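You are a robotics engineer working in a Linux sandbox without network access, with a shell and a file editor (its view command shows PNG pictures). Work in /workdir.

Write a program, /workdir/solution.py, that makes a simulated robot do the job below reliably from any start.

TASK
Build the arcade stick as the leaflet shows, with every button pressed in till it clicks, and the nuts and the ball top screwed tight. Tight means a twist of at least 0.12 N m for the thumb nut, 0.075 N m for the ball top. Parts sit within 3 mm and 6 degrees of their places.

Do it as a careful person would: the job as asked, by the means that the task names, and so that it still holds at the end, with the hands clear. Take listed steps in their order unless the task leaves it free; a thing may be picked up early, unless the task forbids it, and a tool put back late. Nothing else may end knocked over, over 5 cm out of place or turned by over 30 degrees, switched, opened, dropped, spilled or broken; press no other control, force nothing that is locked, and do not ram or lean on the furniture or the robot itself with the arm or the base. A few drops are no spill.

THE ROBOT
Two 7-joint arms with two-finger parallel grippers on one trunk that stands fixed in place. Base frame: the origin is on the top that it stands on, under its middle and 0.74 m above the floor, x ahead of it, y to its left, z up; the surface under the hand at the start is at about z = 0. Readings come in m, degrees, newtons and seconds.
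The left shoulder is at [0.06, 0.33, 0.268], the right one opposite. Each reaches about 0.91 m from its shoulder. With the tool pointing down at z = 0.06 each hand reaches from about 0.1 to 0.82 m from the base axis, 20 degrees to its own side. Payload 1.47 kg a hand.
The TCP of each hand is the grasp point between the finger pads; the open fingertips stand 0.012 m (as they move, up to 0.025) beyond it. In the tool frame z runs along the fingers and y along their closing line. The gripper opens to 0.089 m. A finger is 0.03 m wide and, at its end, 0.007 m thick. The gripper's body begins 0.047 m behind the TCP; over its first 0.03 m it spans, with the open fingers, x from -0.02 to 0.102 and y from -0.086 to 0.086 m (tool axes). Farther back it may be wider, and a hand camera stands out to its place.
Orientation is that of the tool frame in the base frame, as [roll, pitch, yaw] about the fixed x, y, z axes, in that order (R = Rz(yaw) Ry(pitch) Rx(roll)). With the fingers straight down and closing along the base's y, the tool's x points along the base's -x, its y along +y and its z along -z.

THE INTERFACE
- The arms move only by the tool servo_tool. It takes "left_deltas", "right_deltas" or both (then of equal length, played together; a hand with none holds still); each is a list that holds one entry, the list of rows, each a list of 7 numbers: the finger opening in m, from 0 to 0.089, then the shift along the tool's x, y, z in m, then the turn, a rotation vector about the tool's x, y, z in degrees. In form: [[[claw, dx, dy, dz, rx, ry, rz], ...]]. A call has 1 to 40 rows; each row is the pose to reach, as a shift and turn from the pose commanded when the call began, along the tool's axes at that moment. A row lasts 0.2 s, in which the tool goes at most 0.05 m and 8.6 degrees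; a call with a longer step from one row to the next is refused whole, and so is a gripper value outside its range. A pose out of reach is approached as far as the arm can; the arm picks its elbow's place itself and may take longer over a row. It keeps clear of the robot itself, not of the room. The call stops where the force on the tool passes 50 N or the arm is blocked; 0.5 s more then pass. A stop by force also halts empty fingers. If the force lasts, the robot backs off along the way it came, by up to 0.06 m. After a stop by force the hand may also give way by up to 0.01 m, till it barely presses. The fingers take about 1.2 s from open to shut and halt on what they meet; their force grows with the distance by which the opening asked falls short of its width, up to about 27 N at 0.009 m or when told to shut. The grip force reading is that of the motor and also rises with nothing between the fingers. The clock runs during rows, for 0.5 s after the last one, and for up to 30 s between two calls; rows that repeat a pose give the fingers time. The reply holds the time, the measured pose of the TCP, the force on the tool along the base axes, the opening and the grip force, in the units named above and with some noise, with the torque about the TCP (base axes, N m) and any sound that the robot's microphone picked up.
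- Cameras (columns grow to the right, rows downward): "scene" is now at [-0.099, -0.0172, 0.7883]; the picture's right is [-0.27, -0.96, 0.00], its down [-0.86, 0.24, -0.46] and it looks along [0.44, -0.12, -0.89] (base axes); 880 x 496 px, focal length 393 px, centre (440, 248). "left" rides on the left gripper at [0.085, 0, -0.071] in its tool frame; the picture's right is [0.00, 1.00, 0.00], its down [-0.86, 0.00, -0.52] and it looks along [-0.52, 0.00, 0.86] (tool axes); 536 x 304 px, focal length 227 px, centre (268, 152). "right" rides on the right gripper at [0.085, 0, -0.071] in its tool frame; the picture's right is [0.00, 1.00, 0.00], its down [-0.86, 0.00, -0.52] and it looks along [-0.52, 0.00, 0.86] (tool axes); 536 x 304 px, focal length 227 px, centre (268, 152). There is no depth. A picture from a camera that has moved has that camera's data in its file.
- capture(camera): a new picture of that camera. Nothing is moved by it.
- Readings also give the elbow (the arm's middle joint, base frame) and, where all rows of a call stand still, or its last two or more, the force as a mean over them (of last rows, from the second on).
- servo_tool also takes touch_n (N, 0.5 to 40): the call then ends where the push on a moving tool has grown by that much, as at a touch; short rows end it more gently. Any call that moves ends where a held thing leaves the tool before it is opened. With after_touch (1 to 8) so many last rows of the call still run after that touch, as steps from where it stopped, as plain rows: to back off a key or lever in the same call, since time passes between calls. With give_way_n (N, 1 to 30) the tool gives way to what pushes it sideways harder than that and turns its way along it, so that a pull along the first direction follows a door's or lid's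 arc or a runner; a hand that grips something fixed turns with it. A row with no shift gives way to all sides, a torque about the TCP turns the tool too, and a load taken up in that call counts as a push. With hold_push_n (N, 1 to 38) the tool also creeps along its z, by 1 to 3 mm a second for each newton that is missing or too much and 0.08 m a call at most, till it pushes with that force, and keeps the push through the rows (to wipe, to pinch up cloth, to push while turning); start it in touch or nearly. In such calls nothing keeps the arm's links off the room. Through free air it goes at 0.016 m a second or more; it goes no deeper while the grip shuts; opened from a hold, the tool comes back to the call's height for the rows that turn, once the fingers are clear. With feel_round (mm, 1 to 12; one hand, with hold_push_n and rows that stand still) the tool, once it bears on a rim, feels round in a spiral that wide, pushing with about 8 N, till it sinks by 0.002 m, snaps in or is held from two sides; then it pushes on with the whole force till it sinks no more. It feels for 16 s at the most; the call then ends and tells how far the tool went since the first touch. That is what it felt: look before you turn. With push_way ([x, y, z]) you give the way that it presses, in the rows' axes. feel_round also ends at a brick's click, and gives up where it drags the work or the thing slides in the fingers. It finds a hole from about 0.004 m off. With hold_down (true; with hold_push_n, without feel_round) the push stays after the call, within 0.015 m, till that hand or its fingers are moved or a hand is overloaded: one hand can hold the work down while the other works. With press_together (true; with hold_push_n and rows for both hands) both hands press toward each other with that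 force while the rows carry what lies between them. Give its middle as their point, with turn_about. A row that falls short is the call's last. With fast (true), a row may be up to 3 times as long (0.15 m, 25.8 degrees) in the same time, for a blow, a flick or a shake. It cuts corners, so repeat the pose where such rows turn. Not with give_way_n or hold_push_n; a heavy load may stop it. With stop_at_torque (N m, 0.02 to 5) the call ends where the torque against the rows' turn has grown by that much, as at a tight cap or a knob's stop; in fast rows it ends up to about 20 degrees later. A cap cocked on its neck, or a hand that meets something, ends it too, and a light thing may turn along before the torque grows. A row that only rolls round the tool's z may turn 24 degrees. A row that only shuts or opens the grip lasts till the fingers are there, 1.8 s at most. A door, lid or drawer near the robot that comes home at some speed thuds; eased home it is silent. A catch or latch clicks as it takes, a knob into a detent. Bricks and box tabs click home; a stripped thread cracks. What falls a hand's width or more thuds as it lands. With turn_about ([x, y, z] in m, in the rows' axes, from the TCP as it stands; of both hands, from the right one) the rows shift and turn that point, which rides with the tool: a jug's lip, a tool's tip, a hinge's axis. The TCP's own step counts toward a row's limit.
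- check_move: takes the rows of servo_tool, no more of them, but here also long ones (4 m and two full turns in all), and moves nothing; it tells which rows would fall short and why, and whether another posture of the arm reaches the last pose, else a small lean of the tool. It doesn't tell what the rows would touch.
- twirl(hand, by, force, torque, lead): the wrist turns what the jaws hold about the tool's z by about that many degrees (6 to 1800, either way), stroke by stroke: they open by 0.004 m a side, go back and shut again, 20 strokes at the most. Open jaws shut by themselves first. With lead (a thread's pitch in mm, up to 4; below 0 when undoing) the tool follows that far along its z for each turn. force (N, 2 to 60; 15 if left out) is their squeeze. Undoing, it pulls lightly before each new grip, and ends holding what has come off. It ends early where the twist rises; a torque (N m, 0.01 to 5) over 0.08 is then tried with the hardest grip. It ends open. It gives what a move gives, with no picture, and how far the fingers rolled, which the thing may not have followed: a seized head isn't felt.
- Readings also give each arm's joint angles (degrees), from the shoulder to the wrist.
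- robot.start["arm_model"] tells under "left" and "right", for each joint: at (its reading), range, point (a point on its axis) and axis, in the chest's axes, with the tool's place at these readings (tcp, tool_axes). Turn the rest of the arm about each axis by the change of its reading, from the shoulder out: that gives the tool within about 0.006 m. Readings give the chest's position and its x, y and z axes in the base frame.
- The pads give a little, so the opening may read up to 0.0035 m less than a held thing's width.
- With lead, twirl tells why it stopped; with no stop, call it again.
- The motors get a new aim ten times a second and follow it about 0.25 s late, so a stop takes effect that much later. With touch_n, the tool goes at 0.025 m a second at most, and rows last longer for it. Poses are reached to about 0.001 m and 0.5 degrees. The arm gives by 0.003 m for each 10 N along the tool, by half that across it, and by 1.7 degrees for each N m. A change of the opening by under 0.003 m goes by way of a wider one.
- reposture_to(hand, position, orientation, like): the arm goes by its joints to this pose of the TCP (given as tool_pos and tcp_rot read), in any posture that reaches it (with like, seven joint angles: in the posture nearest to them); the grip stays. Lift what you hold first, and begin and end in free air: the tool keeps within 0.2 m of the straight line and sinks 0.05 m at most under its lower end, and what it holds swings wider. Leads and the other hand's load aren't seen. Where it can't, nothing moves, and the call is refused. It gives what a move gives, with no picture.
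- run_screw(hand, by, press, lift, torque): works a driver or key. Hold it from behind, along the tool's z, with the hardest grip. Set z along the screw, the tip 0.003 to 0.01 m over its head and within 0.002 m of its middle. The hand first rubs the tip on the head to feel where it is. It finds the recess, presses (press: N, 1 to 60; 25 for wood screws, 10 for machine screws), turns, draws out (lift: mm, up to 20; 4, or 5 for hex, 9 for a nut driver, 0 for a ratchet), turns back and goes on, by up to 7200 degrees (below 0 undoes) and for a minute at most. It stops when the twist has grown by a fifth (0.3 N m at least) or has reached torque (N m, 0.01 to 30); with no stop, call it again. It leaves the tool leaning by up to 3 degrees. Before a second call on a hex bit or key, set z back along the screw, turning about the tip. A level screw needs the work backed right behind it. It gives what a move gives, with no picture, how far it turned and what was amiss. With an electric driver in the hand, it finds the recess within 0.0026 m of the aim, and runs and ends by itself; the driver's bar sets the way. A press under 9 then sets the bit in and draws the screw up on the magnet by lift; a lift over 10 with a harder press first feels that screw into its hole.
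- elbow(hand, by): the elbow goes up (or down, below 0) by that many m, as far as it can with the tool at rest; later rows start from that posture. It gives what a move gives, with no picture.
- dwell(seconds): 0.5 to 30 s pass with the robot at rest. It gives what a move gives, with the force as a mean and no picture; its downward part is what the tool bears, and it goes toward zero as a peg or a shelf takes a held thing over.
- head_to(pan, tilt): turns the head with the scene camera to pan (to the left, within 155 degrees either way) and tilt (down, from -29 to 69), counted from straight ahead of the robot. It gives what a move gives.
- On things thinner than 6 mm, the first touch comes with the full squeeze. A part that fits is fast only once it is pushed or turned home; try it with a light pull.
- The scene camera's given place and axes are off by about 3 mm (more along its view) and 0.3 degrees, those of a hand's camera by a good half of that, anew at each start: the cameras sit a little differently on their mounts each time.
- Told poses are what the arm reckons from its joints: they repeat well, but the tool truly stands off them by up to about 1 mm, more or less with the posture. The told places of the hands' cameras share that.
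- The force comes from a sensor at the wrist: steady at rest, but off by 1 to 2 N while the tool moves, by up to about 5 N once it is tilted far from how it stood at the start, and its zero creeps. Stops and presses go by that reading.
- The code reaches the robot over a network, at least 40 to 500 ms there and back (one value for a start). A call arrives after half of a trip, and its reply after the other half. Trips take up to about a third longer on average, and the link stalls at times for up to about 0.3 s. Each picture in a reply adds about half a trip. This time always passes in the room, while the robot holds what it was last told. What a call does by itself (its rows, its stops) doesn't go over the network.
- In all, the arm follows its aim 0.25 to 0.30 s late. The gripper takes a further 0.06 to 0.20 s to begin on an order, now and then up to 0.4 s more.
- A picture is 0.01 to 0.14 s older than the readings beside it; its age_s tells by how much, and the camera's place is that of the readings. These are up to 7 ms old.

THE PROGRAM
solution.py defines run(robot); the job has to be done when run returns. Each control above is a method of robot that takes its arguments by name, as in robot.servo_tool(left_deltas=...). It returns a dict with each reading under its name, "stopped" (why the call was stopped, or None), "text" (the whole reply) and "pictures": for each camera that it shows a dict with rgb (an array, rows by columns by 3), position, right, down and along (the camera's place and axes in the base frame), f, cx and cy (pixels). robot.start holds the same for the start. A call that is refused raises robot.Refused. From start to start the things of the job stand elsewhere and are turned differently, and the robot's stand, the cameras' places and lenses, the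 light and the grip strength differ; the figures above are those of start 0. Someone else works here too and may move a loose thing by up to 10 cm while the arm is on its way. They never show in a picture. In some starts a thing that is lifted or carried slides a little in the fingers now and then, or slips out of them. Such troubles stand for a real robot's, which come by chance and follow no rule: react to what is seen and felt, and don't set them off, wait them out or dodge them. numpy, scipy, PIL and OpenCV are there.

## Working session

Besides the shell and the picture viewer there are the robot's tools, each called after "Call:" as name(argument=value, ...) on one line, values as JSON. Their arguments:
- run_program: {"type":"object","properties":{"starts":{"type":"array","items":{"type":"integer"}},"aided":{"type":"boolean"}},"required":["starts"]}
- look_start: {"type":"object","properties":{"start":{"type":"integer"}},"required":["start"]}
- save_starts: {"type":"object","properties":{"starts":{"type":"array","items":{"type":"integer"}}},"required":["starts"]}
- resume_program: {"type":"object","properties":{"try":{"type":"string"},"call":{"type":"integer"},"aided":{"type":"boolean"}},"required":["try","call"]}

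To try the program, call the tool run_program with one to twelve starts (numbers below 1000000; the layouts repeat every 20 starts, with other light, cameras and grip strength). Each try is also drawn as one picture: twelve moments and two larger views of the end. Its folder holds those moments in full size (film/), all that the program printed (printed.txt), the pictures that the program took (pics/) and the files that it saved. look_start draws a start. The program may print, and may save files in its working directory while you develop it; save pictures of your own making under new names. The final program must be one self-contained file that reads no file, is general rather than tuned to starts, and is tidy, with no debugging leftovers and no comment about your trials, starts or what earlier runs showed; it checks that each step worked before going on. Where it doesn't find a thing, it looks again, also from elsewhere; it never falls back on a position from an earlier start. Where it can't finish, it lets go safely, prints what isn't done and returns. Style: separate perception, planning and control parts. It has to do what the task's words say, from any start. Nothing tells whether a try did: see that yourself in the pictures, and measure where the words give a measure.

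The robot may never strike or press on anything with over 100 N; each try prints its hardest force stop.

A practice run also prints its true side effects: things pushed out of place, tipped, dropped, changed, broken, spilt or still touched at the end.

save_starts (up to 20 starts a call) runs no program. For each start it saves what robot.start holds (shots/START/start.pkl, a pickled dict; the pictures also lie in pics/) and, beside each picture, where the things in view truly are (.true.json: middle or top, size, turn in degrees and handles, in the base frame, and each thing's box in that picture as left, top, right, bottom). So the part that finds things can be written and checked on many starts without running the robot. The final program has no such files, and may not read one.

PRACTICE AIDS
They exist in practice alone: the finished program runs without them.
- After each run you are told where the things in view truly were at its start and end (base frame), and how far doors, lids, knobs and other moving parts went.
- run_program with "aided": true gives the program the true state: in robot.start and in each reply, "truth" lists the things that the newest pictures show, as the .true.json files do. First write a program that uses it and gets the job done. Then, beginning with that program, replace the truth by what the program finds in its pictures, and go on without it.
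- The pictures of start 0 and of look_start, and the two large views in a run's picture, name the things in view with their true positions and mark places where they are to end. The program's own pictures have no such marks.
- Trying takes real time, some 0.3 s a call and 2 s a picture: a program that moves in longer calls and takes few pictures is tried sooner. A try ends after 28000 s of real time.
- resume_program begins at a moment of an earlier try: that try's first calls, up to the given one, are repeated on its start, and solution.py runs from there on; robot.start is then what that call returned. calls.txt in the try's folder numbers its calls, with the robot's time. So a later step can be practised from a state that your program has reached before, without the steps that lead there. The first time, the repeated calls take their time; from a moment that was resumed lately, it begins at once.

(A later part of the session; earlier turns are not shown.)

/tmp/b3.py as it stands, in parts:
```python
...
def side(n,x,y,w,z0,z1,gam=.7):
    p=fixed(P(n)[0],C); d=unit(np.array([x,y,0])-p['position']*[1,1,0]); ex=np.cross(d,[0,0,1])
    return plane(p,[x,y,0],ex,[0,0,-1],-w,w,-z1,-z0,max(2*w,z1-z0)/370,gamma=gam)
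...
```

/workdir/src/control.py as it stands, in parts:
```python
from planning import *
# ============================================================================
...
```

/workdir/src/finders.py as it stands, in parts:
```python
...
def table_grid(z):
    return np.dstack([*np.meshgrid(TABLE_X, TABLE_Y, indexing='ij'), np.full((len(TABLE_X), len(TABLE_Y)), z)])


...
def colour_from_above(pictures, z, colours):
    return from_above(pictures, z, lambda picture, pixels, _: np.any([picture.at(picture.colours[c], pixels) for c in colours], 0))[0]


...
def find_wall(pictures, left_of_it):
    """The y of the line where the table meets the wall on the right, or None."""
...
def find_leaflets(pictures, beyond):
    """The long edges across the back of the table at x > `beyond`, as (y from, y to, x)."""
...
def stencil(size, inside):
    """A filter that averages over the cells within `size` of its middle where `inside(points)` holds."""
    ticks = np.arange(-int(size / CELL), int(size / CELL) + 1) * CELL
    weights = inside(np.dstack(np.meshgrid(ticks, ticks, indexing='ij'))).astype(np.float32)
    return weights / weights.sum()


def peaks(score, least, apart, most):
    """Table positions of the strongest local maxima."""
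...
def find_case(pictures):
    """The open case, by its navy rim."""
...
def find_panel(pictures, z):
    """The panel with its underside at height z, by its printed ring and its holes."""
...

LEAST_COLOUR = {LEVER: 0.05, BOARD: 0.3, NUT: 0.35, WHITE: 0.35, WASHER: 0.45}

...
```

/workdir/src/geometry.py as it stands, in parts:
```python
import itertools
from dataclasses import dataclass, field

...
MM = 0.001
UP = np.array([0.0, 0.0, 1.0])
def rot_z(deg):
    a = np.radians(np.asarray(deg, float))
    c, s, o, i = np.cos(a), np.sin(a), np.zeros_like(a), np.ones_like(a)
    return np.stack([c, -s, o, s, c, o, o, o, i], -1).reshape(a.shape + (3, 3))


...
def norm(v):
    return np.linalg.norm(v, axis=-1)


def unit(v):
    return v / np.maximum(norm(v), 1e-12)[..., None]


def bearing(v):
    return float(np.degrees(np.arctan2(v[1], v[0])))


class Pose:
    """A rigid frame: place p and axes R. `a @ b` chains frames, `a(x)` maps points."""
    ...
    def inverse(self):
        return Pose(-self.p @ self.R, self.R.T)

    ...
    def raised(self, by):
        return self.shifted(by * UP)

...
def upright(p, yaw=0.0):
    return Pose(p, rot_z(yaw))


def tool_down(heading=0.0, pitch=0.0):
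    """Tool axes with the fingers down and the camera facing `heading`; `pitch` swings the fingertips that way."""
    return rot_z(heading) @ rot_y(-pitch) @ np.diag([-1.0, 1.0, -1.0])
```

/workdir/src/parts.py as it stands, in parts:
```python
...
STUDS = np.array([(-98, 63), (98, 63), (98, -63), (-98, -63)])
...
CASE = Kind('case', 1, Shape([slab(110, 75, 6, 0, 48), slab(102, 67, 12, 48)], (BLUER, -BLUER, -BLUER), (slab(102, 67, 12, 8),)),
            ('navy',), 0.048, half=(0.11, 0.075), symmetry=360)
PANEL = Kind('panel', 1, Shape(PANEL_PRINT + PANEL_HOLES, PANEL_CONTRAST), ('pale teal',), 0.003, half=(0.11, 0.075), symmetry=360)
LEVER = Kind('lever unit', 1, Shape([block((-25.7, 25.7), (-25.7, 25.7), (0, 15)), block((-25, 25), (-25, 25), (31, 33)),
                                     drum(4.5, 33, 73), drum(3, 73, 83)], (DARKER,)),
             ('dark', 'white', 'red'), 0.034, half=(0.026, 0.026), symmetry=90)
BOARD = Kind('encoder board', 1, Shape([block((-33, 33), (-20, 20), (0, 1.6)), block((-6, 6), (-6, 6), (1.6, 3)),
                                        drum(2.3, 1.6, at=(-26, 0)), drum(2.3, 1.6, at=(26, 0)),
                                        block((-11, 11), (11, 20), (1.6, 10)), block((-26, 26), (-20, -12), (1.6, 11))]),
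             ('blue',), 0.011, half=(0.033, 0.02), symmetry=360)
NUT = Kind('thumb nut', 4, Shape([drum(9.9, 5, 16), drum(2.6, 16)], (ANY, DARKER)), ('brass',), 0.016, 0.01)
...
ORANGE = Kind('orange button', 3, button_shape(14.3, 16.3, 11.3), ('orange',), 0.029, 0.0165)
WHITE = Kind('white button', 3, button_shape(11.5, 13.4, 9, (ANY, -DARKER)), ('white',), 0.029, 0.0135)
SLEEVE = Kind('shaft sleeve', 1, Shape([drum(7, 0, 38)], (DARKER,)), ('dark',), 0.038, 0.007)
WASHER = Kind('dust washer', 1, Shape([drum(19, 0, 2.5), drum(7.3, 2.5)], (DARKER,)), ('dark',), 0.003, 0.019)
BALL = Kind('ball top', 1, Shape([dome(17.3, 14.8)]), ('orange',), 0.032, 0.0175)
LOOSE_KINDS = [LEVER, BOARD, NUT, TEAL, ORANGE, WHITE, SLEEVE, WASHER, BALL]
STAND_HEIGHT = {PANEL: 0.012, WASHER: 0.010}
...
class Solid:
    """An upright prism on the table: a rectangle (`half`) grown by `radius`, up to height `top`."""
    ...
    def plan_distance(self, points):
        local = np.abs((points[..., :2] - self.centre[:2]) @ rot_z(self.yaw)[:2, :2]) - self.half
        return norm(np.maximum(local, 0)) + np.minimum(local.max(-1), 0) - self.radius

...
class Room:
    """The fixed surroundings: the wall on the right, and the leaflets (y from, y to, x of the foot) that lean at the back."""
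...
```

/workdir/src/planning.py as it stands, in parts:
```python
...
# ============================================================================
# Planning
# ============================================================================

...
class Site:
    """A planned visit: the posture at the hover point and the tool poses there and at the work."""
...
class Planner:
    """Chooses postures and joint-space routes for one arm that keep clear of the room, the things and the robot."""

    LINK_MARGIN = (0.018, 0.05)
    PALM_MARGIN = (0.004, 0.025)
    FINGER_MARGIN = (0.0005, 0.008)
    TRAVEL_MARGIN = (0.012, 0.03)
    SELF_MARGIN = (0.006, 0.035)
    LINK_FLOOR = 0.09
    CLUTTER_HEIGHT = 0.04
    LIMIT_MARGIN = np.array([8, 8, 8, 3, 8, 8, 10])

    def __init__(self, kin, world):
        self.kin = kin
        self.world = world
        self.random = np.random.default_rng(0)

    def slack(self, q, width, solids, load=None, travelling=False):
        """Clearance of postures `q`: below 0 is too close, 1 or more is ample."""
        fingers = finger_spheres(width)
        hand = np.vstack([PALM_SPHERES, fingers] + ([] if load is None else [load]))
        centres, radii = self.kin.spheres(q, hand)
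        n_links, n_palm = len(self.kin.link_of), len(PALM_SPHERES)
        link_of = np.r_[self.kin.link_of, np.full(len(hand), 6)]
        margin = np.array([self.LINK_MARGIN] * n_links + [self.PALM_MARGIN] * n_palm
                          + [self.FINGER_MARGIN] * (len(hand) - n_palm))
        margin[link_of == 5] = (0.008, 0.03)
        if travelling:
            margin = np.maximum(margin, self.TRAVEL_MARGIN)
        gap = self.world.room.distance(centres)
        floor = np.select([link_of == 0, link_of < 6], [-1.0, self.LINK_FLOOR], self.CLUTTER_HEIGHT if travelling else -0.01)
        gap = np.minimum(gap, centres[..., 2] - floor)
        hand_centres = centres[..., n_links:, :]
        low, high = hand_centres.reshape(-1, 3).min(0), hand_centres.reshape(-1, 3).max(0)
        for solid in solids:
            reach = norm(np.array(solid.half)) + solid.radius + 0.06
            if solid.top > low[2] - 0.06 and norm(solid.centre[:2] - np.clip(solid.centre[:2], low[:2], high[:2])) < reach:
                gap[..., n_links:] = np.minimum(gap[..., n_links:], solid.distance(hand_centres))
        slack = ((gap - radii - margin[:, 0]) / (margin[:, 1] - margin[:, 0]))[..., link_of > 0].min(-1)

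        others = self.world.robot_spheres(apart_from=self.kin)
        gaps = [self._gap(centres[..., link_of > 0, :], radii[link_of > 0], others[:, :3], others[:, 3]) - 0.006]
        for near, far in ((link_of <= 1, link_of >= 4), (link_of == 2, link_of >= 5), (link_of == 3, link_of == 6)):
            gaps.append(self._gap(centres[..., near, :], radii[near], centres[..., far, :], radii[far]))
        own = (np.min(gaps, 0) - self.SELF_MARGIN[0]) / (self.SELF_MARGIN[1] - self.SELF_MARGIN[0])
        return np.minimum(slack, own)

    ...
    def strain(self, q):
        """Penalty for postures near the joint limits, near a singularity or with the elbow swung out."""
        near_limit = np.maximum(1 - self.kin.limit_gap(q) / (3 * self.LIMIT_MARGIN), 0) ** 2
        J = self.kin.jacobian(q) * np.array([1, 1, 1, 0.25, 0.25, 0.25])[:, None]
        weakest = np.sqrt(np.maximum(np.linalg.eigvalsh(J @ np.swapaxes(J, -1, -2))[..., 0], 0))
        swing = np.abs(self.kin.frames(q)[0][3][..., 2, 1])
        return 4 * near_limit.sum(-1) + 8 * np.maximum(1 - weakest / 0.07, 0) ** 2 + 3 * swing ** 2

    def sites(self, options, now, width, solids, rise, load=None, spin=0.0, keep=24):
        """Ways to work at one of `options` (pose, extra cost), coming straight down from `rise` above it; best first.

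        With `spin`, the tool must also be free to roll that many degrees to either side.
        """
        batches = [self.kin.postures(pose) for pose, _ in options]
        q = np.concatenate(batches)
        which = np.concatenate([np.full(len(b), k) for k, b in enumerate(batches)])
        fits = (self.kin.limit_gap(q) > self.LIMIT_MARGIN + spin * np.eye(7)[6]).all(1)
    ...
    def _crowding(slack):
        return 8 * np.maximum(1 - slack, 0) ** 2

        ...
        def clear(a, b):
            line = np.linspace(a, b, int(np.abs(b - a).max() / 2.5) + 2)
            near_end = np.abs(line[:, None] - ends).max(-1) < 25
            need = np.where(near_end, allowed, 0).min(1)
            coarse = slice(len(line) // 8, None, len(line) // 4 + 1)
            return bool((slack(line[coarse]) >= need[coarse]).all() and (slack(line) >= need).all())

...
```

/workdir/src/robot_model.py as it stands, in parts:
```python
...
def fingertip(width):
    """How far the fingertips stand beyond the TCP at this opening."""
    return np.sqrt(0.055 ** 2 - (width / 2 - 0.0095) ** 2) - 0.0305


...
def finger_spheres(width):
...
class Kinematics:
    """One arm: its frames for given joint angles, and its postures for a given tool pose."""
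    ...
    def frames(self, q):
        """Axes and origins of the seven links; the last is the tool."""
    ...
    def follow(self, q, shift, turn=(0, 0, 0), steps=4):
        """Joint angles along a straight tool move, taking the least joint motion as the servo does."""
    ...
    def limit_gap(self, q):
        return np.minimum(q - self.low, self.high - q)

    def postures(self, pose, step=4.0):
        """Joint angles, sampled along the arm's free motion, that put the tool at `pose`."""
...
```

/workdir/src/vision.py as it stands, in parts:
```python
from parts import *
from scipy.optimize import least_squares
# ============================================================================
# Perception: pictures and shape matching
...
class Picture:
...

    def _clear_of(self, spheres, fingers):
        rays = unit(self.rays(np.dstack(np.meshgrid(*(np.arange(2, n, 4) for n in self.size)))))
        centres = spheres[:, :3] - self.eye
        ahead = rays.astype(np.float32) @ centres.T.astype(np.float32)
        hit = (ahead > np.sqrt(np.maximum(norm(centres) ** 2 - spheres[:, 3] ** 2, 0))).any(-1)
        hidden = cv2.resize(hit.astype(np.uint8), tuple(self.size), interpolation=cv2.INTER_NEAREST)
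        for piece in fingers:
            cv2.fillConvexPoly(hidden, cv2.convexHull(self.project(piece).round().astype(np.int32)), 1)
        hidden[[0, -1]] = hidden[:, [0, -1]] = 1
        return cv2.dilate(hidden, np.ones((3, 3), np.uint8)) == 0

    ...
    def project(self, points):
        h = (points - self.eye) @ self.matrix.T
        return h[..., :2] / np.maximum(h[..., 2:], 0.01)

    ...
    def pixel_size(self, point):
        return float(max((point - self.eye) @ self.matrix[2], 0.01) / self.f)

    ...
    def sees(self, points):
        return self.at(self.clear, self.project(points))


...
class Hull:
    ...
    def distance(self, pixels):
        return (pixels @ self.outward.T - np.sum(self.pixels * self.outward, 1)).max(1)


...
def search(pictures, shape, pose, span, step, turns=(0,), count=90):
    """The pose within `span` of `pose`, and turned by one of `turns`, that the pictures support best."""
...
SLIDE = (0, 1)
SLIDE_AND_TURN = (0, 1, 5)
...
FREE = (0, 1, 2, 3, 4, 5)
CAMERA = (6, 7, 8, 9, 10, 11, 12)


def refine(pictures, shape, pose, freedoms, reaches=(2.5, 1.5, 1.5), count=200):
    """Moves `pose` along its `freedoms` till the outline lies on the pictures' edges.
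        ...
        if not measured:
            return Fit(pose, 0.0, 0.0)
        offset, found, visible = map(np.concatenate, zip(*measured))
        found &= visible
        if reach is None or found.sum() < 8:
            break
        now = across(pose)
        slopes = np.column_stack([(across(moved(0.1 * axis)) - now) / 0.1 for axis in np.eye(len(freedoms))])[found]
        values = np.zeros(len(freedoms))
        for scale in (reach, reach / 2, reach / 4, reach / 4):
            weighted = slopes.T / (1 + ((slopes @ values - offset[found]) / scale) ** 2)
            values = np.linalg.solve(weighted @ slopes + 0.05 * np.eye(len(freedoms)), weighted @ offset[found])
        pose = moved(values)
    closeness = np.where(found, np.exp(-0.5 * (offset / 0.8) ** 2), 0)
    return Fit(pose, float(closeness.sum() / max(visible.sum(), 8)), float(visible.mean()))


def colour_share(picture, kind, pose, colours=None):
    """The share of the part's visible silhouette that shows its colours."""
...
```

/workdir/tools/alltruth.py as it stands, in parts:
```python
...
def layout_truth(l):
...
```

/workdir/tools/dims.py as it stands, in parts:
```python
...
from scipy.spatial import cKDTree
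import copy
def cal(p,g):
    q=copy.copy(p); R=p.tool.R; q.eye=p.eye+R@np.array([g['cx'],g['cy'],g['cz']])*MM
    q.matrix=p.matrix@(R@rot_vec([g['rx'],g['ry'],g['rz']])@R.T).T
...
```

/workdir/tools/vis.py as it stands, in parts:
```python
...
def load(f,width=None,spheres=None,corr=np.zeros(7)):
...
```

View /workdir/view/m.png

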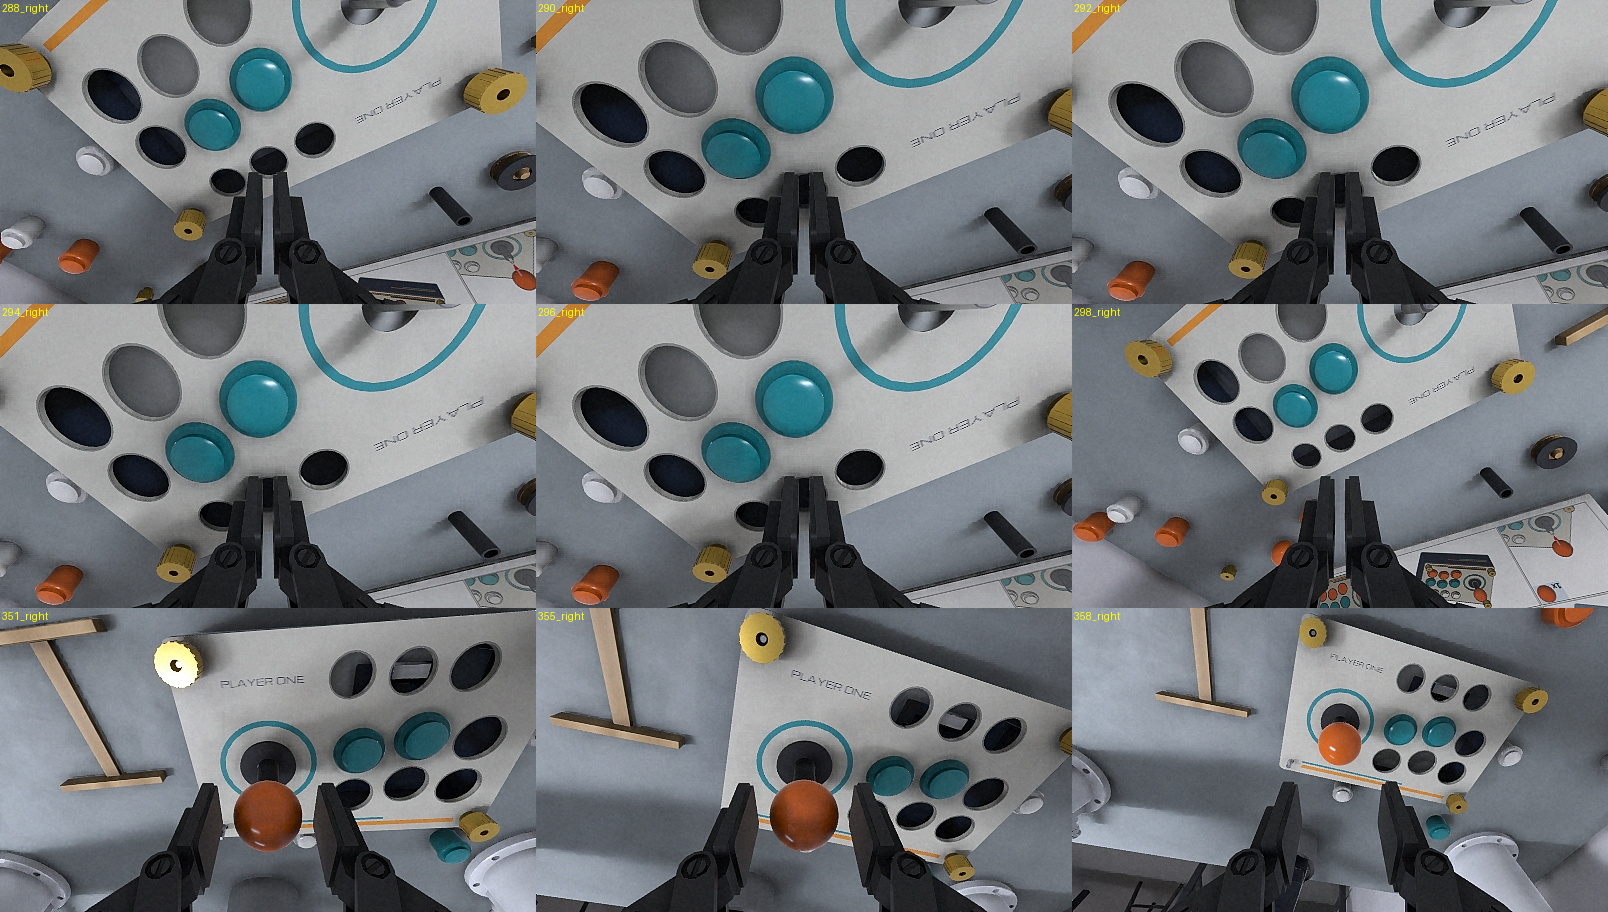

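```bash
cd /workdir && python3 - <<'E'
s=open('src/vision.py').read()
s=s.replace('''    def _clear_of(self, spheres, fingers):''','''    def without(self, pieces):
        """The same picture with the convex `pieces` masked out as well."""
        hidden = np.zeros(self.clear.shape, np.uint8)
        for piece in pieces:
            if ((piece - self.eye) @ self.matrix[2]).min() > 0.01:
                cv2.fillConvexPoly(hidden, cv2.convexHull(self.project(piece).round().astype(np.int32)), 1)
        masked = copy.copy(self)
        masked.clear = self.clear & (cv2.dilate(hidden, np.ones((5, 5), np.uint8)) == 0)
        return masked

    def _clear_of(self, spheres, fingers):''')
s=s.replace("from scipy.optimize import least_squares\n","")
s=s.replace("""CAMERA = (6, 7, 8, 9, 10, 11, 12)
""","""CAMERA = (6, 7, 8, 9, 10, 11, 12)
STIFFNESS = np.array([0.05] * 6 + [0.7, 0.7, 0.3, 70, 70, 70, 8])
""")
s=s.replace("""        values = np.zeros(len(freedoms))
        for scale in (reach, reach / 2, reach / 4, reach / 4):
            weighted = slopes.T / (1 + ((slopes @ values - offset[found]) / scale) ** 2)
            values = np.linalg.solve(weighted @ slopes + 0.05 * np.eye(len(freedoms)), weighted @ offset[found])
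""","""        values, stiffness = np.zeros(len(freedoms)), STIFFNESS[list(freedoms)]
        pull = stiffness * np.r_[np.zeros(6), correction][list(freedoms)]
        for scale in (reach, reach / 2, reach / 4, reach / 4):
            weighted = slopes.T / (1 + ((slopes @ values - offset[found]) / scale) ** 2)
            values = np.linalg.solve(weighted @ slopes + np.diag(stiffness), weighted @ offset[found] - pull)
""")
open('src/vision.py','w').write(s)
s=open('src/geometry.py').read()
s=s.replace("import itertools\n","import copy\nimport itertools\n")
open('src/geometry.py','w').write(s)

s=open('src/finders.py').read()
i=s.index("LEAST_COLOUR =")
s=s[:i]+'''LEAST_COLOUR = {LEVER: 0.05, BOARD: 0.25, NUT: 0.3, WHITE: 0.3, WASHER: 0.4}
USUAL_QUALITY = {LEVER: 0.8, BOARD: 0.8, NUT: 0.85, SLEEVE: 0.8, WASHER: 0.75, BALL: 0.9}


def merit(kind, fit):
    """A fit's quality in relation to what a true part of this kind reaches."""
    return fit.quality / USUAL_QUALITY.get(kind, 0.68)


def match_part(picture, kind, pose, span):
    """The best fit of an upright part of this kind near `pose`, at any turn."""
    step = 1.3 * picture.pixel_size(pose.p)
    if kind.symmetry:
        pose = search([picture], kind.shape, pose, span, max(1.7 * step, 0.002), np.arange(0, kind.symmetry, 7.5), count=60)
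        pose = search([picture], kind.shape, pose, 0.004, step, (-5, -2.5, 0, 2.5, 5))
        return refine([picture], kind.shape, pose, SLIDE_AND_TURN)
    return refine([picture], kind.shape, search([picture], kind.shape, pose, span, step), SLIDE)


def find_parts(picture, kinds, free):
    """The upright parts (kind, fit) that the picture shows where `free(points)` holds, the surest first."""
    found = []
    for kind in kinds:
        foot = STAND_HEIGHT.get(kind, 0.0)
        level = foot + 0.7 * kind.height
        size = kind.radius or kind.half[1]
        disc = stencil(3 * size, lambda xy: norm(xy) < size)
        surround = stencil(3 * size, lambda xy: (norm(xy) > 2 * size) & (norm(xy) < 3 * size))
        colour = colour_from_above([picture], level, kind.colours)
        colour[colour > 0] *= free(table_grid(level)[colour > 0])
        least = LEAST_COLOUR.get(kind, 0.45)
        score = cv2.filter2D(colour, -1, disc - (0.3 if kind is LEVER else 0.7) * surround)
        for centre in peaks(score, 0.6 * least, 1.6 * size, kind.count + 4):
            fit = match_part(picture, kind, upright(centre + foot * UP), (1.5 if kind is LEVER else 0.6) * size + 0.003)
            if merit(kind, fit) > 0.68 and fit.seen > 0.6 and colour_share(picture, kind, fit.pose) > least:
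                found.append((kind, fit))
    distinct = []
    for kind, fit in sorted(found, key=lambda entry: -merit(*entry)):
        if not any(overlap(kind, fit.pose, other, known.pose) for other, known in distinct):
            distinct.append((kind, fit))
    return distinct


def overlap(kind, pose, other, other_pose):
    """Whether two parts could not both stand where they are said to."""
    return norm(pose.p[:2] - other_pose.p[:2]) < sum(k.radius or k.half[1] for k in (kind, other)) - 0.006
'''
open('src/finders.py','w').write(s)
E
cat > src/scene.py <<'E'
from finders import *
# ============================================================================
# Perception: what is known of the scene
# ============================================================================

PANEL_LEVEL = CASE.height + PANEL.height
KIT_BORDER = 0.35


@dataclass(eq=False)
class Part:
    """A loose part; `merit` tells how sure the find is, and `grain` is the size of a pixel in the picture that showed it."""
    kind: Kind
    pose: Pose
    merit: float
    grain: float

    def solid(self):
        return solid_of(self.kind, self.pose)


def solid_of(kind, pose):
    return Solid(pose.p, pose.p[2] + kind.height, kind.radius, kind.half, pose.yaw)


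def solids_of(kind, pose):
    shaft = [Solid(pose.p, pose.p[2] + 0.083, 0.005)] if kind is LEVER else []
    return [solid_of(kind, pose)] + shaft


class Scene:
    """The room, the case with what is mounted in it (kind and pose in the case's frame), and the loose parts."""

    def __init__(self, room):
        self.room = room
        self.case = None
        self.mounted = []
        self.loose = []
        self.stands = []

    def missing(self, kind):
        return kind.count - sum(other is kind for other, _ in self.mounted)

    @property
    def closed(self):
        return not self.missing(PANEL)

    def solids(self, without=None):
        """Everything on the table that the hand has to keep clear of."""
        if self.case is None:
            return [Solid(np.zeros(2), 0.09, half=(1, 1))]
        solids = [Solid(np.array([0, self.case.p[1] + KIT_BORDER + 0.52]), 0.065, half=(1, 0.5)), *self.stands]
        if not self.closed:
            for u, v, half in ((106, 0, (4, 75)), (-106, 0, (4, 75)), (0, 71, (110, 4)), (0, -71, (110, 4))):
                solids.append(Solid(self.case((u * MM, v * MM, 0)), CASE.height, 0, np.array(half) * MM, self.case.yaw))
        solids += [Solid(self.case(np.r_[stud * MM, 0]), 0.063, 0.003) for stud in STUDS]
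        placed = [(kind, self.case @ seat) for kind, seat in self.mounted]
        for kind, pose in placed + [(part.kind, part.pose) for part in self.loose if part is not without]:
            solids += solids_of(kind, pose)
        return solids

    def free(self, points):
        """Whether a loose part may stand at these places."""
        ground = points * (1, 1, 0)
        free = (self.room.distance(ground) > 0.003) & (norm(ground - (0.015, 0, 0)) > 0.075)
        for solid in [solid_of(CASE, self.case)] + [part.solid() for part in self.loose if part.kind is PANEL]:
            free &= solid.plan_distance(points) > 0.003
        return free

    def in_plain_view(self, picture, part):
        corners = part.pose(np.vstack(part.kind.shape.pieces)[::5])
        ray = np.linspace(part.pose.raised(0.7 * part.kind.height).p, picture.eye, 40)
        blockers = self.solids(without=part) + [solid_of(CASE, self.case)]
        return picture.sees(corners).mean() > 0.85 and all(solid.distance(ray).min() > 0.002 for solid in blockers)

    def update(self, picture):
        """Brings the loose parts up to date with what the picture shows."""
        self._update_panel(picture)
        found = []
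        for kind, fit in find_parts(picture, [kind for kind in LOOSE_KINDS if self.missing(kind)], self.free):
            foreign = fit.pose.p[1] > self.case.p[1] + KIT_BORDER
            found.append(Part(kind, fit.pose, merit(kind, fit) * fit.seen ** 0.3 - 0.3 * foreign, picture.pixel_size(fit.pose.p)))
        for part in [part for part in self.loose if part.kind is not PANEL]:
            rivals = [new for new in found if overlap(new.kind, new.pose, part.kind, part.pose)]
            grain = picture.pixel_size(part.pose.p)
            if rivals:
                moved = rivals[0].kind is part.kind and norm(rivals[0].pose.p - part.pose.p) > 0.008
                keep = self._worth(part) > max(map(self._worth, rivals)) and not (moved and grain < 1.5 * part.grain)
                found = [new for new in found if not (keep and new in rivals)]
            else:
                doubted = grain < 0.75 * part.grain or colour_share(picture, part.kind, part.pose) < 0.04
                keep = not (doubted and self.in_plain_view(picture, part))
            if not keep:
                self.loose.remove(part)
        self.loose += found

    @staticmethod
    def _worth(part):
        return part.merit - 0.3 * np.log2(part.grain)

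    def _update_panel(self, picture):
        for part in [part for part in self.loose if part.kind is PANEL]:
            fit = refine([picture], PANEL.shape, part.pose, SLIDE_AND_TURN, (4, 2.5, 1.5))
            if fit.seen > 0.4 and fit.quality > 0.5:
                part.pose = fit.pose

    def candidates(self, kind):
        """The loose parts that may be of this kind, the likeliest first."""
        own = sorted((part for part in self.loose if part.kind is kind), key=lambda part: -part.merit)
        alike = [part for part in self.loose if {part.kind, kind} == {ORANGE, BALL} and part.grain > 0.001]
        return own + sorted(alike, key=lambda part: part.merit)

    def track_case(self, picture, span=0.003):
        """Fits the case, or the panel on it, to the picture; returns whether that worked."""
        hidden = [piece for kind, seat in self.mounted if kind is not PANEL for piece in self._showing(kind, seat)]
        picture = picture.without(hidden)
        shape = PANEL.shape.placed(Pose(CASE.height * UP)) if self.closed else CASE.shape
        pose = search([picture], shape, self.case, span, picture.pixel_size(self.case.p))
        fit = refine([picture], shape, pose, SLIDE_AND_TURN, count=400)
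        log('   case', fit.pose.p[:2] / MM, round(fit.pose.yaw, 2), round(fit.quality, 2), round(fit.seen, 2))  # DEV
        if fit.quality < 0.45 or fit.seen < 0.12:
            return False
        self.case = fit.pose
        return True

    def _showing(self, kind, seat):
        """The pieces of a mounted part that are not under the panel."""
        floor = PANEL_LEVEL if self.closed else 0.0
        pieces = [piece for piece in kind.shape.placed(self.case @ seat).pieces if piece[:, 2].max() > floor]
        return [np.maximum(piece, (-np.inf, -np.inf, floor)) for piece in pieces]
E
cat >> src/geometry.py <<'E'
LOG = []  # DEV
def log(*items):  # DEV
    with np.printoptions(precision=2, suppress=True, linewidth=200), open('log.txt', 'a') as out:  # DEV
        print(*items, file=out)  # DEV
E
cat > /tmp/s6.py <<'E'
import sys,os; sys.path.insert(0,'/workdir/tools'); os.chdir('/tmp')
from vis import *; from scene import *; import pickle
for st in (20,21,22,29):
    pics=[load(f,0.004) for f in sorted(glob.glob(f'/workdir/runs/018_start{st}/pics/*_right.png'))[1:]]
    S=Scene(Room(find_wall(pics,-0.42),find_leaflets(pics,0.45))); c=find_case(pics); pn=find_panel(pics,0.012)
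    S.case=refine(pics,CASE.shape,c.pose,SLIDE_AND_TURN+CAMERA,reaches=(3,2.5,2,1.5,1.5,1.5)).pose
    S.loose=[Part(PANEL,refine(pics,PANEL.shape,pn.pose,SLIDE_AND_TURN).pose,1,0.001)]
    t=time.time()
    for p in pics: S.update(p)
    print(st,time.time()-t,pics[0].correction)
    for kind in LOOSE_KINDS:
        print('  ',kind.name[:8],kind.count,' '.join('(%d,%d) %d/%.1f'%(*(p.pose.p[:2]/MM),p.merit*100,p.grain*1000) for p in S.loose if p.kind is kind))
E
python3 /tmp/s6.py
```

```text
20 7.667863607406616 [-0.4696  0.5766  2.5845  0.1487  0.0017  0.1711  0.3493]
   lever un 1 (443,-51) 97/1.3
   encoder  1 (478,231) 87/1.3
   thumb nu 4 (379,-39) 99/1.3 (445,-379) 107/1.3 (457,-175) 103/1.3 (71,-151) 102/1.3
   teal but 3 (316,-243) 90/1.3 (217,-304) 113/1.3 (117,-215) 85/1.3
   orange b 3 (337,-370) 97/1.3 (405,-194) 95/1.3 (281,-449) 90/1.3
   white bu 3 (281,-385) 107/1.3 (150,-53) 116/1.3 (260,-235) 108/1.3
   shaft sl 1 (459,5) 96/1.3
   dust was 1 (460,68) 98/1.2
   ball top 1 (444,-272) 93/1.3
21 8.332724332809448 [ 0.1922 -0.6922 -1.4496  0.0415  0.0238 -0.1496  0.1796]
   lever un 1 (427,138) 97/1.3
   encoder  1 (431,-200) 108/1.3
   thumb nu 4 (475,-94) 106/1.3 (456,-345) 108/1.3 (411,-440) 108/1.3 (124,-188) 107/1.3
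   teal but 3 (321,-428) 98/1.3 (323,-525) 92/1.3 (176,-432) 109/1.3
   orange b 3 (450,-521) 99/1.3 (149,-541) 98/1.3 (259,-400) 102/1.3
   white bu 3 (414,-35) 141/1.3 (104,-423) 135/1.3 (224,-344) 115/1.3
   shaft sl 1 (471,-405) 101/1.3
   dust was 1 (396,53) 109/1.2
   ball top 1 (393,-300) 99/1.3
22 8.064693927764893 [ 0.2054  1.217  -2.0743 -0.0678  0.0303 -0.0663 -0.0335]
   lever un 1 (419,-244) 82/1.3
   encoder  1 (479,-354) 102/1.3
   thumb nu 4 (463,-460) 103/1.3 (409,-576) 93/1.3 (409,-724) 91/1.3 (422,-487) 101/1.3
   teal but 3 (124,-676) 101/1.3 (200,-643) 100/1.3 (6,-629) 89/1.3
   orange b 3 (291,-629) 100/1.3 (201,-722) 99/1.3
   white bu 3 (253,-562) 107/1.3 (138,-482) 111/1.3 (154,-272) 110/1.3
   shaft sl 1 (502,-682) 82/1.3
   dust was 1 (399,-170) 110/1.2
   ball top 1 (504,-610) 91/1.3 (322,-719) 79/1.3
29 7.959502220153809 [-0.1411  0.0707  0.8258  0.0259  0.0898 -0.0787  0.1231]
   lever un 1 (424,-251) 86/1.3
   encoder  1 (460,-346) 105/1.3
   thumb nu 4 (366,-280) 101/1.3 (384,-367) 108/1.3 (473,-637) 107/1.3 (146,-510) 113/1.3
   teal but 3 (398,-631) 109/1.3 (69,-601) 102/1.3 (52,-509) 96/1.3
   orange b 3 (236,-561) 94/1.3 (256,-640) 91/1.3 (316,-524) 106/1.3
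   white bu 3 (409,-723) 125/1.3 (207,-662) 125/1.3 (294,-726) 100/1.3
   shaft sl 1 (382,-464) 101/1.3
   dust was 1 (408,-178) 106/1.2
   ball top 1 (480,-448) 96/1.3
```

```bash
cd /workdir && python3 - <<'E'
s=open('src/planning.py').read()
s=s.replace("from finders import *","from scene import *")
s=s.replace("# Planning\n","# Planning: postures and routes\n")
s=s.replace("CLUTTER_HEIGHT = 0.04","CLUTTER_HEIGHT = 0.03")
s=s.replace("""        floor = np.select([link_of == 0, link_of < 6], [-1.0, self.LINK_FLOOR], self.CLUTTER_HEIGHT if travelling else -0.01)
""","""        floor = np.select([link_of == 0, link_of < 6], [-1.0, self.LINK_FLOOR], self.CLUTTER_HEIGHT if travelling else -0.01)
        floor[n_links:n_links + n_palm] = self.CLUTTER_HEIGHT if travelling else 0.01
""")
s=s.replace("""        swing = np.abs(self.kin.frames(q)[0][3][..., 2, 1])
        return 4 * near_limit.sum(-1) + 8 * np.maximum(1 - weakest / 0.07, 0) ** 2 + 3 * swing ** 2
""","""        axes, origins = self.kin.frames(q)
        swing, behind = axes[3][..., 2, 1], np.maximum(-0.15 - origins[3][..., 0], 0)
        return 4 * near_limit.sum(-1) + 8 * np.maximum(1 - weakest / 0.07, 0) ** 2 + 3 * swing ** 2 + 25 * behind
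""")
open('src/planning.py','w').write(s)
E
cat > src/grasps.py <<'E'
from planning import *
# ============================================================================
# Planning: grasps, seats and views
# ============================================================================

@dataclass
class Handling:
    """How a kind is held and put in. Heights of the part's foot are over the table.

    width: what the grip reads on it; contact: height of the grip over its foot; depth: how far the fingertips reach below that;
    meets: foot height where it first can bear on something; enters: foot height to lower it to; seat: foot height when done.
    """
    width: float
    contact: float
    depth: float
    meets: float
    enters: float
    seat: float
    play: float = 0.014


HANDLING = {
    LEVER: Handling(0.052, 0.032, 0.007, 0.022, 0.008, 0.008),
    BOARD: Handling(0.040, 0.006, 0.004, 0.022, 0.013, 0.013),
    PANEL: Handling(0.0595, 0.003, 0.005, 0.063, 0.048, 0.048, play=0.0085),
    NUT: Handling(0.0195, 0.0105, 0.0065, 0.063, 0.056, 0.051),
    TEAL: Handling(0.0328, 0.022, 0.006, 0.051, 0.042, 0.030),
    ORANGE: Handling(0.0328, 0.022, 0.006, 0.051, 0.042, 0.030),
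    WHITE: Handling(0.0268, 0.022, 0.006, 0.051, 0.042, 0.030),
    SLEEVE: Handling(0.0136, 0.030, 0.008, 0.091, 0.042, 0.042),
    WASHER: Handling(0.0375, 0.0012, 0.0032, 0.091, 0.0545, 0.051),
    BALL: Handling(0.0347, 0.0148, 0.0098, 0.091, 0.085, 0.082)}


def seat_at(kind, spot):
    """Where a part belongs, in the case's frame; `spot` is in mm."""
    return Pose([*np.array(spot) * MM, HANDLING[kind].seat])


def turns_of(kind):
    """The turns about the upright that leave a part the same."""
    return np.arange(0, 360, kind.symmetry or 15)


def pinch(kind, pose, heading, pitch):
    """The tool pose that grips an upright part from outside."""
    handling, R = HANDLING[kind], tool_down(heading, pitch)
    sideways = np.sign(pitch) * 0.007
    depth = min(handling.depth, 0.005) if pitch else handling.depth
    tool = Pose(pose.raised(handling.contact).p - R @ (sideways, 0, fingertip(handling.width) - depth), R)
    lowest = tool((np.sign(pitch) * FINGER_HALF_WIDTH, 0, fingertip(handling.width)))[2]
    return tool.raised(max(0.0015 - lowest, 0))


def panel_pinch(pose, flipped, pitch):
    """The tool pose that dips a corner of each finger into a hole of the panel, to pinch the web between them."""
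    back, front = WHITE_HOLES[0], ORANGE_HOLES[0]
    across = unit(back - front)
    middle = (back - 12.3 * across + front + 15.3 * across) / 2 * MM
    R = tool_down(bearing(across) - 90 + 180 * flipped, pitch if flipped else -pitch)
    dip = min(HANDLING[PANEL].depth, pose.p[2] + PANEL.height - 0.0003)
    corner = (FINGER_HALF_WIDTH if flipped else -FINGER_HALF_WIDTH, 0, fingertip(0.061))
    return pose @ Pose(np.r_[middle, PANEL.height - dip] - R @ corner, R)


def grasps(kind, pose, leaning=False):
    """Tool poses that take the part, with their costs. A part taken `leaning` has to be set down and taken anew."""
    if kind is PANEL:
        return [(panel_pinch(pose, flipped, pitch), abs(pitch - 42) / 4 + flipped) for flipped in (0, 1) for pitch in (42, 36, 48)]
    headings = pose.yaw + np.arange(0, 360, {LEVER: 90, BOARD: 180}.get(kind, 15))
    pitches = (-50, -35, -20, 20, 35, 50) if leaning else (0,)
    return [(pinch(kind, pose, heading, pitch), abs(pitch) / 15 + (pitch < 0)) for heading in headings for pitch in pitches]


def placings(kind, target, in_hand, view_from=None):
    """Tool poses that bring the held part to `target`; those with the camera toward `view_from` cost less."""
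    options = []
    for turn in turns_of(kind):
        tool = target @ Pose(R=rot_z(turn)) @ in_hand.inverse()
        options.append((tool, 0.0 if view_from is None else 12 * norm((tool(CAMERA_IN_TOOL.p) - view_from)[:2])))
    return options


def load_spheres(kind, in_hand):
    """Spheres (tool frame) round a held part."""
    if kind is PANEL:
        spheres = [(x, y, 0.0015, 0.018) for x in np.linspace(-0.1, 0.1, 7) for y in np.linspace(-0.065, 0.065, 5)]
    else:
        spheres = [(0, 0, kind.height / 2, max(kind.reach, kind.height / 2))]
    spheres = np.array(spheres)
    return np.c_[in_hand(spheres[:, :3]), spheres[:, 3]]


def views(target, distance):
    """Tool poses from which the camera looks at `target`; the straighter down, the less they cost."""
    options = []
    for heading, pitch in itertools.product(range(0, 360, 30), (-46, -31, -15, 0)):
        R = tool_down(heading, pitch)
        camera = Pose(R=R) @ CAMERA_IN_TOOL
        cost = abs(pitch + 31) / 10 + 3 * abs(np.sin(np.radians(heading)))
        options.append((Pose(target - distance * camera.R[:, 2] - camera.p, R), cost))
    return options
E
sed -i 's/from planning import \*/from grasps import */' src/control.py
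cat > /tmp/f1.py <<'E'
import sys,os; sys.path.insert(0,'/workdir/tools'); os.chdir('/tmp')
from vis import *; from grasps import *; import pickle; from layouts import WALL; from alltruth import *
st=pickle.load(open('/workdir/shots/0/start.pkl','rb'))
class Wd:
    def robot_spheres(s,apart_from): return s.sp
w=Wd(); K=Kinematics(st['arm_model']['right'],np.array(st['chest position'])); KL=Kinematics(st['arm_model']['left'],np.array(st['chest position']))
c,r=KL.spheres(np.array([-25,-30,0,125,0,85,0.]),np.vstack([PALM_SPHERES,finger_spheres(.089)])); w.sp=np.vstack([HEAD_POLE,np.c_[c,r]])
P=Planner(K,w)
def mk(wall,cx=0.265):
    S=Scene(Room(wall-0.005,[(-1,1,0.525)])); S.case=upright([cx,wall+0.41,0],-90); w.room=S.room; return S
if __name__=='__main__':
  for wall in (-.49,-.54,-.59,-.69,-.79):
    S=mk(wall); out=[]
    def feas(kind,spot,g,spin=0):
        ih=g.inverse(); H=HANDLING[kind]; T=S.case@Pose([*np.array(spot)*MM,H.enters])
        s=P.sites(placings(kind,T,ih),None,H.width+0.006,S.solids(),H.meets-H.enters+0.045,load_spheres(kind,ih),spin)
        return '%.1f'%s[0].cost if s else '--'
    out.append('lever '+feas(LEVER,LEVER_AT,grasps(LEVER,Pose())[0][0])); S.mounted.append((LEVER,seat_at(LEVER,LEVER_AT)))
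    out.append('board '+' '.join(feas(BOARD,BOARD_AT,g) for g,_ in grasps(BOARD,Pose()))); S.mounted.append((BOARD,seat_at(BOARD,BOARD_AT)))
    out.append('panel '+' '.join(feas(PANEL,(0,0),Pose([0,0,-.012])@g) for g,_ in grasps(PANEL,Pose([0,0,.012])))); S.mounted.append((PANEL,seat_at(PANEL,(0,0))))
    for stud in STUDS: out.append('nut '+' '.join(feas(NUT,stud,grasps(NUT,Pose())[0][0],spin) for spin in (120,80,50,25,0)))
    out.append('btn '+' '.join(feas(TEAL,h,grasps(TEAL,Pose())[0][0]) for h in np.vstack([TEAL_HOLES,ORANGE_HOLES,WHITE_HOLES])))
    out.append('ball '+' '.join(feas(BALL,LEVER_AT,grasps(BALL,Pose())[0][0],spin) for spin in (120,80)))
    print(wall,' | '.join(out))
E
time python3 /tmp/f1.py
```

```text
-0.49 lever 4.5 | board -- -- | panel -- -- -- -- -- -- | nut 0.0 0.0 0.0 0.0 0.0 | nut 0.2 0.1 0.1 0.1 0.1 | nut 2.2 1.1 1.1 1.1 1.1 | nut 0.0 0.0 0.0 0.0 0.0 | btn 3.1 1.0 0.5 4.6 2.6 0.8 0.0 0.2 0.2 | ball 0.0 0.0
-0.54 lever 3.9 | board -- -- | panel -- -- -- -- -- -- | nut 0.0 0.0 0.0 0.0 0.0 | nut 0.0 0.0 0.0 0.0 0.0 | nut -- 0.8 0.7 0.7 0.7 | nut 0.0 0.0 0.0 0.0 0.0 | btn 0.1 1.4 0.4 3.8 1.3 1.2 0.0 0.0 0.0 | ball 0.0 0.0
-0.59 lever 3.9 | board -- -- | panel -- -- -- -- -- -- | nut 0.0 0.0 0.0 0.0 0.0 | nut 0.0 0.0 0.0 0.0 0.0 | nut -- 0.5 0.5 0.5 0.5 | nut 0.0 0.0 0.0 0.0 0.0 | btn 0.0 0.1 1.2 0.8 1.2 1.0 0.0 0.0 0.0 | ball 0.0 0.0
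-0.69 lever 5.2 | board -- -- | panel -- -- -- -- -- -- | nut 0.0 0.0 0.0 0.0 0.0 | nut 0.0 0.0 0.0 0.0 0.0 | nut -- 0.5 0.5 0.5 0.5 | nut 1.1 1.1 1.1 1.1 1.1 | btn 1.2 1.2 1.2 0.8 0.9 0.8 0.0 0.0 0.0 | ball 0.0 0.0
-0.79 lever 5.3 | board -- -- | panel -- -- -- -- -- -- | nut 0.0 0.0 0.0 0.0 0.0 | nut 0.0 0.0 0.0 0.0 0.0 | nut 1.1 1.1 1.1 1.1 1.1 | nut -- 0.5 0.5 0.5 0.5 | btn 1.2 0.3 0.0 0.8 1.1 1.2 0.0 0.0 0.0 | ball 0.6 0.6
real	0m40.775s
user	0m34.693s
sys	0m5.751s
```

```bash
cd /workdir && sed -i 's/H.width+0.006,S.solids(),H.meets-H.enters+0.045/H.width+0.002,S.solids(),0.135-H.enters/; s/(120,80,50,25,0)/(80,)/' /tmp/f1.py && python3 /tmp/f1.py; cat > /tmp/f2.py <<'E'
import sys; sys.path.insert(0,'/tmp')
from f1 import *
names={k.name:k for k in LOOSE_KINDS}; names['control panel']=PANEL
for l in range(20):
    S=mk(WALL[l]); out=[]
    for t in layout_truth(l):
        k=names.get(t['name'])
        if k: S.loose.append(Part(k,upright([*t['centre'][:2],STAND_HEIGHT.get(k,0)],t.get('yaw',0)),1,0.001))
    for part in S.loose:
        H=HANDLING[part.kind]; res=[]
        for leaning in (False,True):
            s=P.sites(grasps(part.kind,part.pose,leaning),None,H.width+H.play,S.solids(part),0.1)
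            res.append('%.0f'%s[0].cost if s else '--')
            if s and s[0].cost<7 or part.kind is PANEL: break
        if len(res)>1 or res[0]=='--' or part.kind is PANEL: out.append('%s(%d,%d) %s'%(part.kind.name[:5],part.pose.p[0]*1000,(part.pose.p[1]-WALL[l])*1000,'/'.join(res)))
    print(l,WALL[l],len(S.loose),' '.join(out),flush=True)
E
time python3 /tmp/f2.py
```

```text
-0.49 lever 0.8 | board 6.2 6.2 | panel 0.7 0.9 2.0 -- 3.3 -- | nut 0.0 | nut 0.1 | nut 1.1 | nut 0.0 | btn -- 5.6 1.6 -- 6.7 1.0 0.1 2.4 2.9 | ball 0.0 0.0
-0.54 lever 0.0 | board 6.1 6.1 | panel 0.1 0.2 0.1 -- 2.1 -- | nut 0.0 | nut 0.0 | nut 0.8 | nut 0.0 | btn 2.3 4.7 1.5 -- 5.1 1.2 0.1 0.1 0.1 | ball 0.0 0.0
-0.59 lever 0.0 | board 6.1 6.1 | panel 0.1 0.1 0.1 -- 2.0 -- | nut 0.0 | nut 0.0 | nut 0.6 | nut 0.0 | btn 0.1 0.1 1.3 0.9 1.2 1.1 0.1 0.1 0.1 | ball 0.0 0.0
-0.69 lever 1.2 | board 6.8 6.8 | panel 0.1 0.1 0.1 -- 2.0 -- | nut 0.0 | nut 0.0 | nut 0.6 | nut 1.1 | btn 1.3 1.3 1.3 0.9 0.9 0.9 0.1 0.1 0.1 | ball 0.0 0.0
-0.79 lever 1.3 | board 6.2 6.2 | panel 0.1 0.1 0.6 -- 2.0 -- | nut 0.0 | nut 0.0 | nut 1.1 | nut 0.6 | btn 1.3 0.4 0.1 0.9 1.2 1.3 0.1 0.1 0.1 | ball 0.6 0.6
0 -0.49 16 encod(477,722) --/4 panel(283,622) 0 thumb(72,336) 9/2 thumb(447,109) --/1 orang(283,40) --/3
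1 -0.59 14 panel(196,653) 0 orang(450,67) --/1 teal (324,64) 9/1
2 -0.79 16 panel(224,645) 1 orang(202,67) --/1 white(155,518) 7/3
3 -0.79 16 panel(196,685) 0 teal (212,41) --/10
4 -0.69 16 encod(400,714) --/1 panel(178,632) 0 orang(343,42) --/4 teal (537,105) --/--
5 -0.69 16 panel(203,629) 0 orang(288,33) --/--
6 -0.79 16 panel(246,676) 1 white(226,51) --/2
7 -0.59 16 panel(196,638) 0
8 -0.59 16 panel(293,619) 0 white(307,37) --/5
9 -0.79 16 panel(224,671) 0
10 -0.79 16 panel(225,627) 1 teal (399,39) --/4
11 -0.79 16 panel(191,664) 1
12 -0.54 16 panel(210,686) 3 teal (376,68) 7/1
13 -0.69 16 panel(274,653) 0
14 -0.49 16 panel(247,686) 4
15 -0.79 16 panel(198,626) 1 shaft(155,473) --/3 orang(223,62) --/1 teal (446,40) --/7
16 -0.69 16 panel(253,663) 0 teal (328,27) --/-- teal (432,60) --/1
17 -0.59 16 encod(500,522) --/-- panel(200,687) 3 teal (331,57) --/1
18 -0.69 16 panel(232,625) 0 teal (40,50) --/3 white(255,60) --/1
19 -0.49 16 panel(231,658) 0 dust (527,573) --/-- thumb(416,43) --/4 orang(103,421) --/6 white(141,206) --/4
real	2m1.677s
user	1m34.759s
sys	0m26.292s
```

```bash
cd /workdir && python3 - <<'E'
s=open('src/planning.py').read()
i=s.index("    def sites(self"); j=s.index("    @staticmethod\n    def _crowding")
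s=s[:i]+'''    def sites(self, options, now, width, solids, rise, load=None, spin=0.0):
        """Yields ways to work at one of `options` (pose, extra cost), coming straight down from `rise` above it; good ones first.

        With `spin`, the tool must also be free to roll that many degrees to either side.
        """
        batches = [self.kin.postures(pose) for pose, _ in options]
        q = np.concatenate(batches)
        which = np.concatenate([np.full(len(b), k) for k, b in enumerate(batches)])
        fits = (self.kin.limit_gap(q) > self.LIMIT_MARGIN + spin * np.eye(7)[6]).all(1)
        q, which = q[fits], which[fits]
        if not len(q):
            return
        cost = self.strain(q) + np.array([extra for _, extra in options])[which]
        if now is not None:
            cost += np.abs(q - now)[:, :6].max(1) / 50 + np.abs(q - now)[:, 6] / 150
        slack = np.concatenate([self.slack(chunk, width, solids) for chunk in np.array_split(q, len(q) // 300 + 1)])
        order = np.argsort(np.where(slack > 0, cost + self._crowding(slack), np.inf))[:(slack > 0).sum()]
        for first in range(0, min(len(order), 900), 60):
            batch = order[first:first + 60]
            hovers, extra = self._approaches(q[batch], width, solids, rise, load, spin)
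            for k in np.argsort(cost[batch] + extra)[:min(np.isfinite(extra).sum(), 4)]:
                work = options[which[batch[k]]][0]
                yield Site(hovers[k], work.raised(rise), work, float(cost[batch[k]] + extra[k]))

    def _approaches(self, q, width, solids, rise, load, spin):
        """The hover postures that lead down to `q`, and their extra costs; infinite where the way isn't free."""
        path = self.kin.follow(q, rise * UP, steps=5)
        rolls = [self.kin.follow(q, np.zeros(3), way * spin * UP, steps=int(spin / 20) + 1) for way in (1, -1) if spin]
        checked = np.concatenate([path, *rolls])
        slack = np.minimum(self.slack(checked, width, solids).min(0), self.slack(path[-1], width, solids, load, True) + 0.01)
        ends = self.kin.frames(path[[0, -1]])[1][6]
        fits = (self.kin.limit_gap(checked) > self.LIMIT_MARGIN / 2).all((0, 2)) & (norm(ends[1] - ends[0] - rise * UP) < 0.004)
        return path[-1], np.where(fits & (slack > 0), self._crowding(slack) + self.strain(path[-1]) / 2, np.inf)

'''+s[j:]
open('src/planning.py','w').write(s)
for f in ('/tmp/f1.py','/tmp/f2.py'):
    s=open(f).read().replace("s=P.sites(","s=first(P.sites(").replace("ih),spin)","ih),spin))").replace("S.solids(part),0.1)","S.solids(part),0.1))").replace("def mk(","def first(g): return list(itertools.islice(g,1))\ndef mk(").replace("0.525","0.56")
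    open(f,'w').write(s)
E
(python3 /tmp/f1.py > /tmp/f1.out &) ; time python3 /tmp/f2.py; cat /tmp/f1.out
```

```text
0 -0.49 16 encod(477,722) --/4 panel(283,622) 0 thumb(72,336) 9/2 orang(283,40) --/3
1 -0.59 14 panel(196,653) 0 teal (324,64) 8/1
2 -0.79 16 panel(224,645) 1 white(155,518) 7/3
3 -0.79 16 panel(196,685) 0 teal (212,41) --/4
4 -0.69 16 encod(400,714) --/1 panel(178,632) 0 orang(343,42) --/3
5 -0.69 16 panel(203,629) 0 orang(288,33) --/12
6 -0.79 16 panel(246,676) 1 white(226,51) --/2
7 -0.59 16 panel(196,638) 0
8 -0.59 16 panel(293,619) 0 white(307,37) --/5
9 -0.79 16 panel(224,671) 0
10 -0.79 16 panel(225,627) 1 teal (399,39) --/4
11 -0.79 16 panel(191,664) 1
12 -0.54 16 panel(210,686) 3 teal (376,68) 7/1
13 -0.69 16 panel(274,653) 0
14 -0.49 16 panel(247,686) 4
15 -0.79 16 panel(198,626) 1 shaft(155,473) --/3 orang(223,62) --/1 teal (446,40) --/7
16 -0.69 16 panel(253,663) 0 teal (328,27) --/11 teal (432,60) --/1
17 -0.59 16 panel(200,687) 3 teal (331,57) --/1
18 -0.69 16 panel(232,625) 0 teal (40,50) --/3 white(255,60) --/1
19 -0.49 16 panel(231,658) 0 thumb(416,43) --/4 orang(103,421) --/4 white(141,206) --/4
-0.49 lever 0.8 | board 6.2 6.2 | panel 0.7 0.9 2.0 -- 3.3 -- | nut 0.0 | nut 0.1 | nut 1.1 | nut 0.0 | btn 0.3 0.3 0.4 2.0 0.7 1.0 0.1 0.2 0.2 | ball 0.0 0.0
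-0.54 lever 0.0 | board 6.1 6.1 | panel 0.1 0.2 0.1 -- 2.1 -- | nut 0.0 | nut 0.0 | nut 0.8 | nut 0.0 | btn 0.1 0.2 0.2 1.6 0.4 1.2 0.1 0.1 0.1 | ball 0.0 0.0
-0.59 lever 0.0 | board 6.1 6.1 | panel 0.1 0.1 0.1 -- 2.0 -- | nut 0.0 | nut 0.0 | nut 0.6 | nut 0.0 | btn 0.1 0.1 1.3 0.8 1.2 1.1 0.1 0.1 0.1 | ball 0.0 0.0
-0.69 lever 1.2 | board 6.8 6.8 | panel 0.1 0.1 0.1 -- 2.0 -- | nut 0.0 | nut 0.0 | nut 0.6 | nut 1.1 | btn 1.3 1.3 1.3 0.9 0.9 0.9 0.1 0.1 0.1 | ball 0.0 0.0
-0.79 lever 1.3 | board 6.2 6.2 | panel 0.1 0.1 0.6 -- 2.0 -- | nut 0.0 | nut 0.0 | nut 1.1 | nut 0.6 | btn 1.3 0.4 0.1 0.9 1.2 1.3 0.1 0.1 0.1 | ball 0.6 0.6
real	1m39.550s
user	1m27.862s
sys	0m10.718s
```

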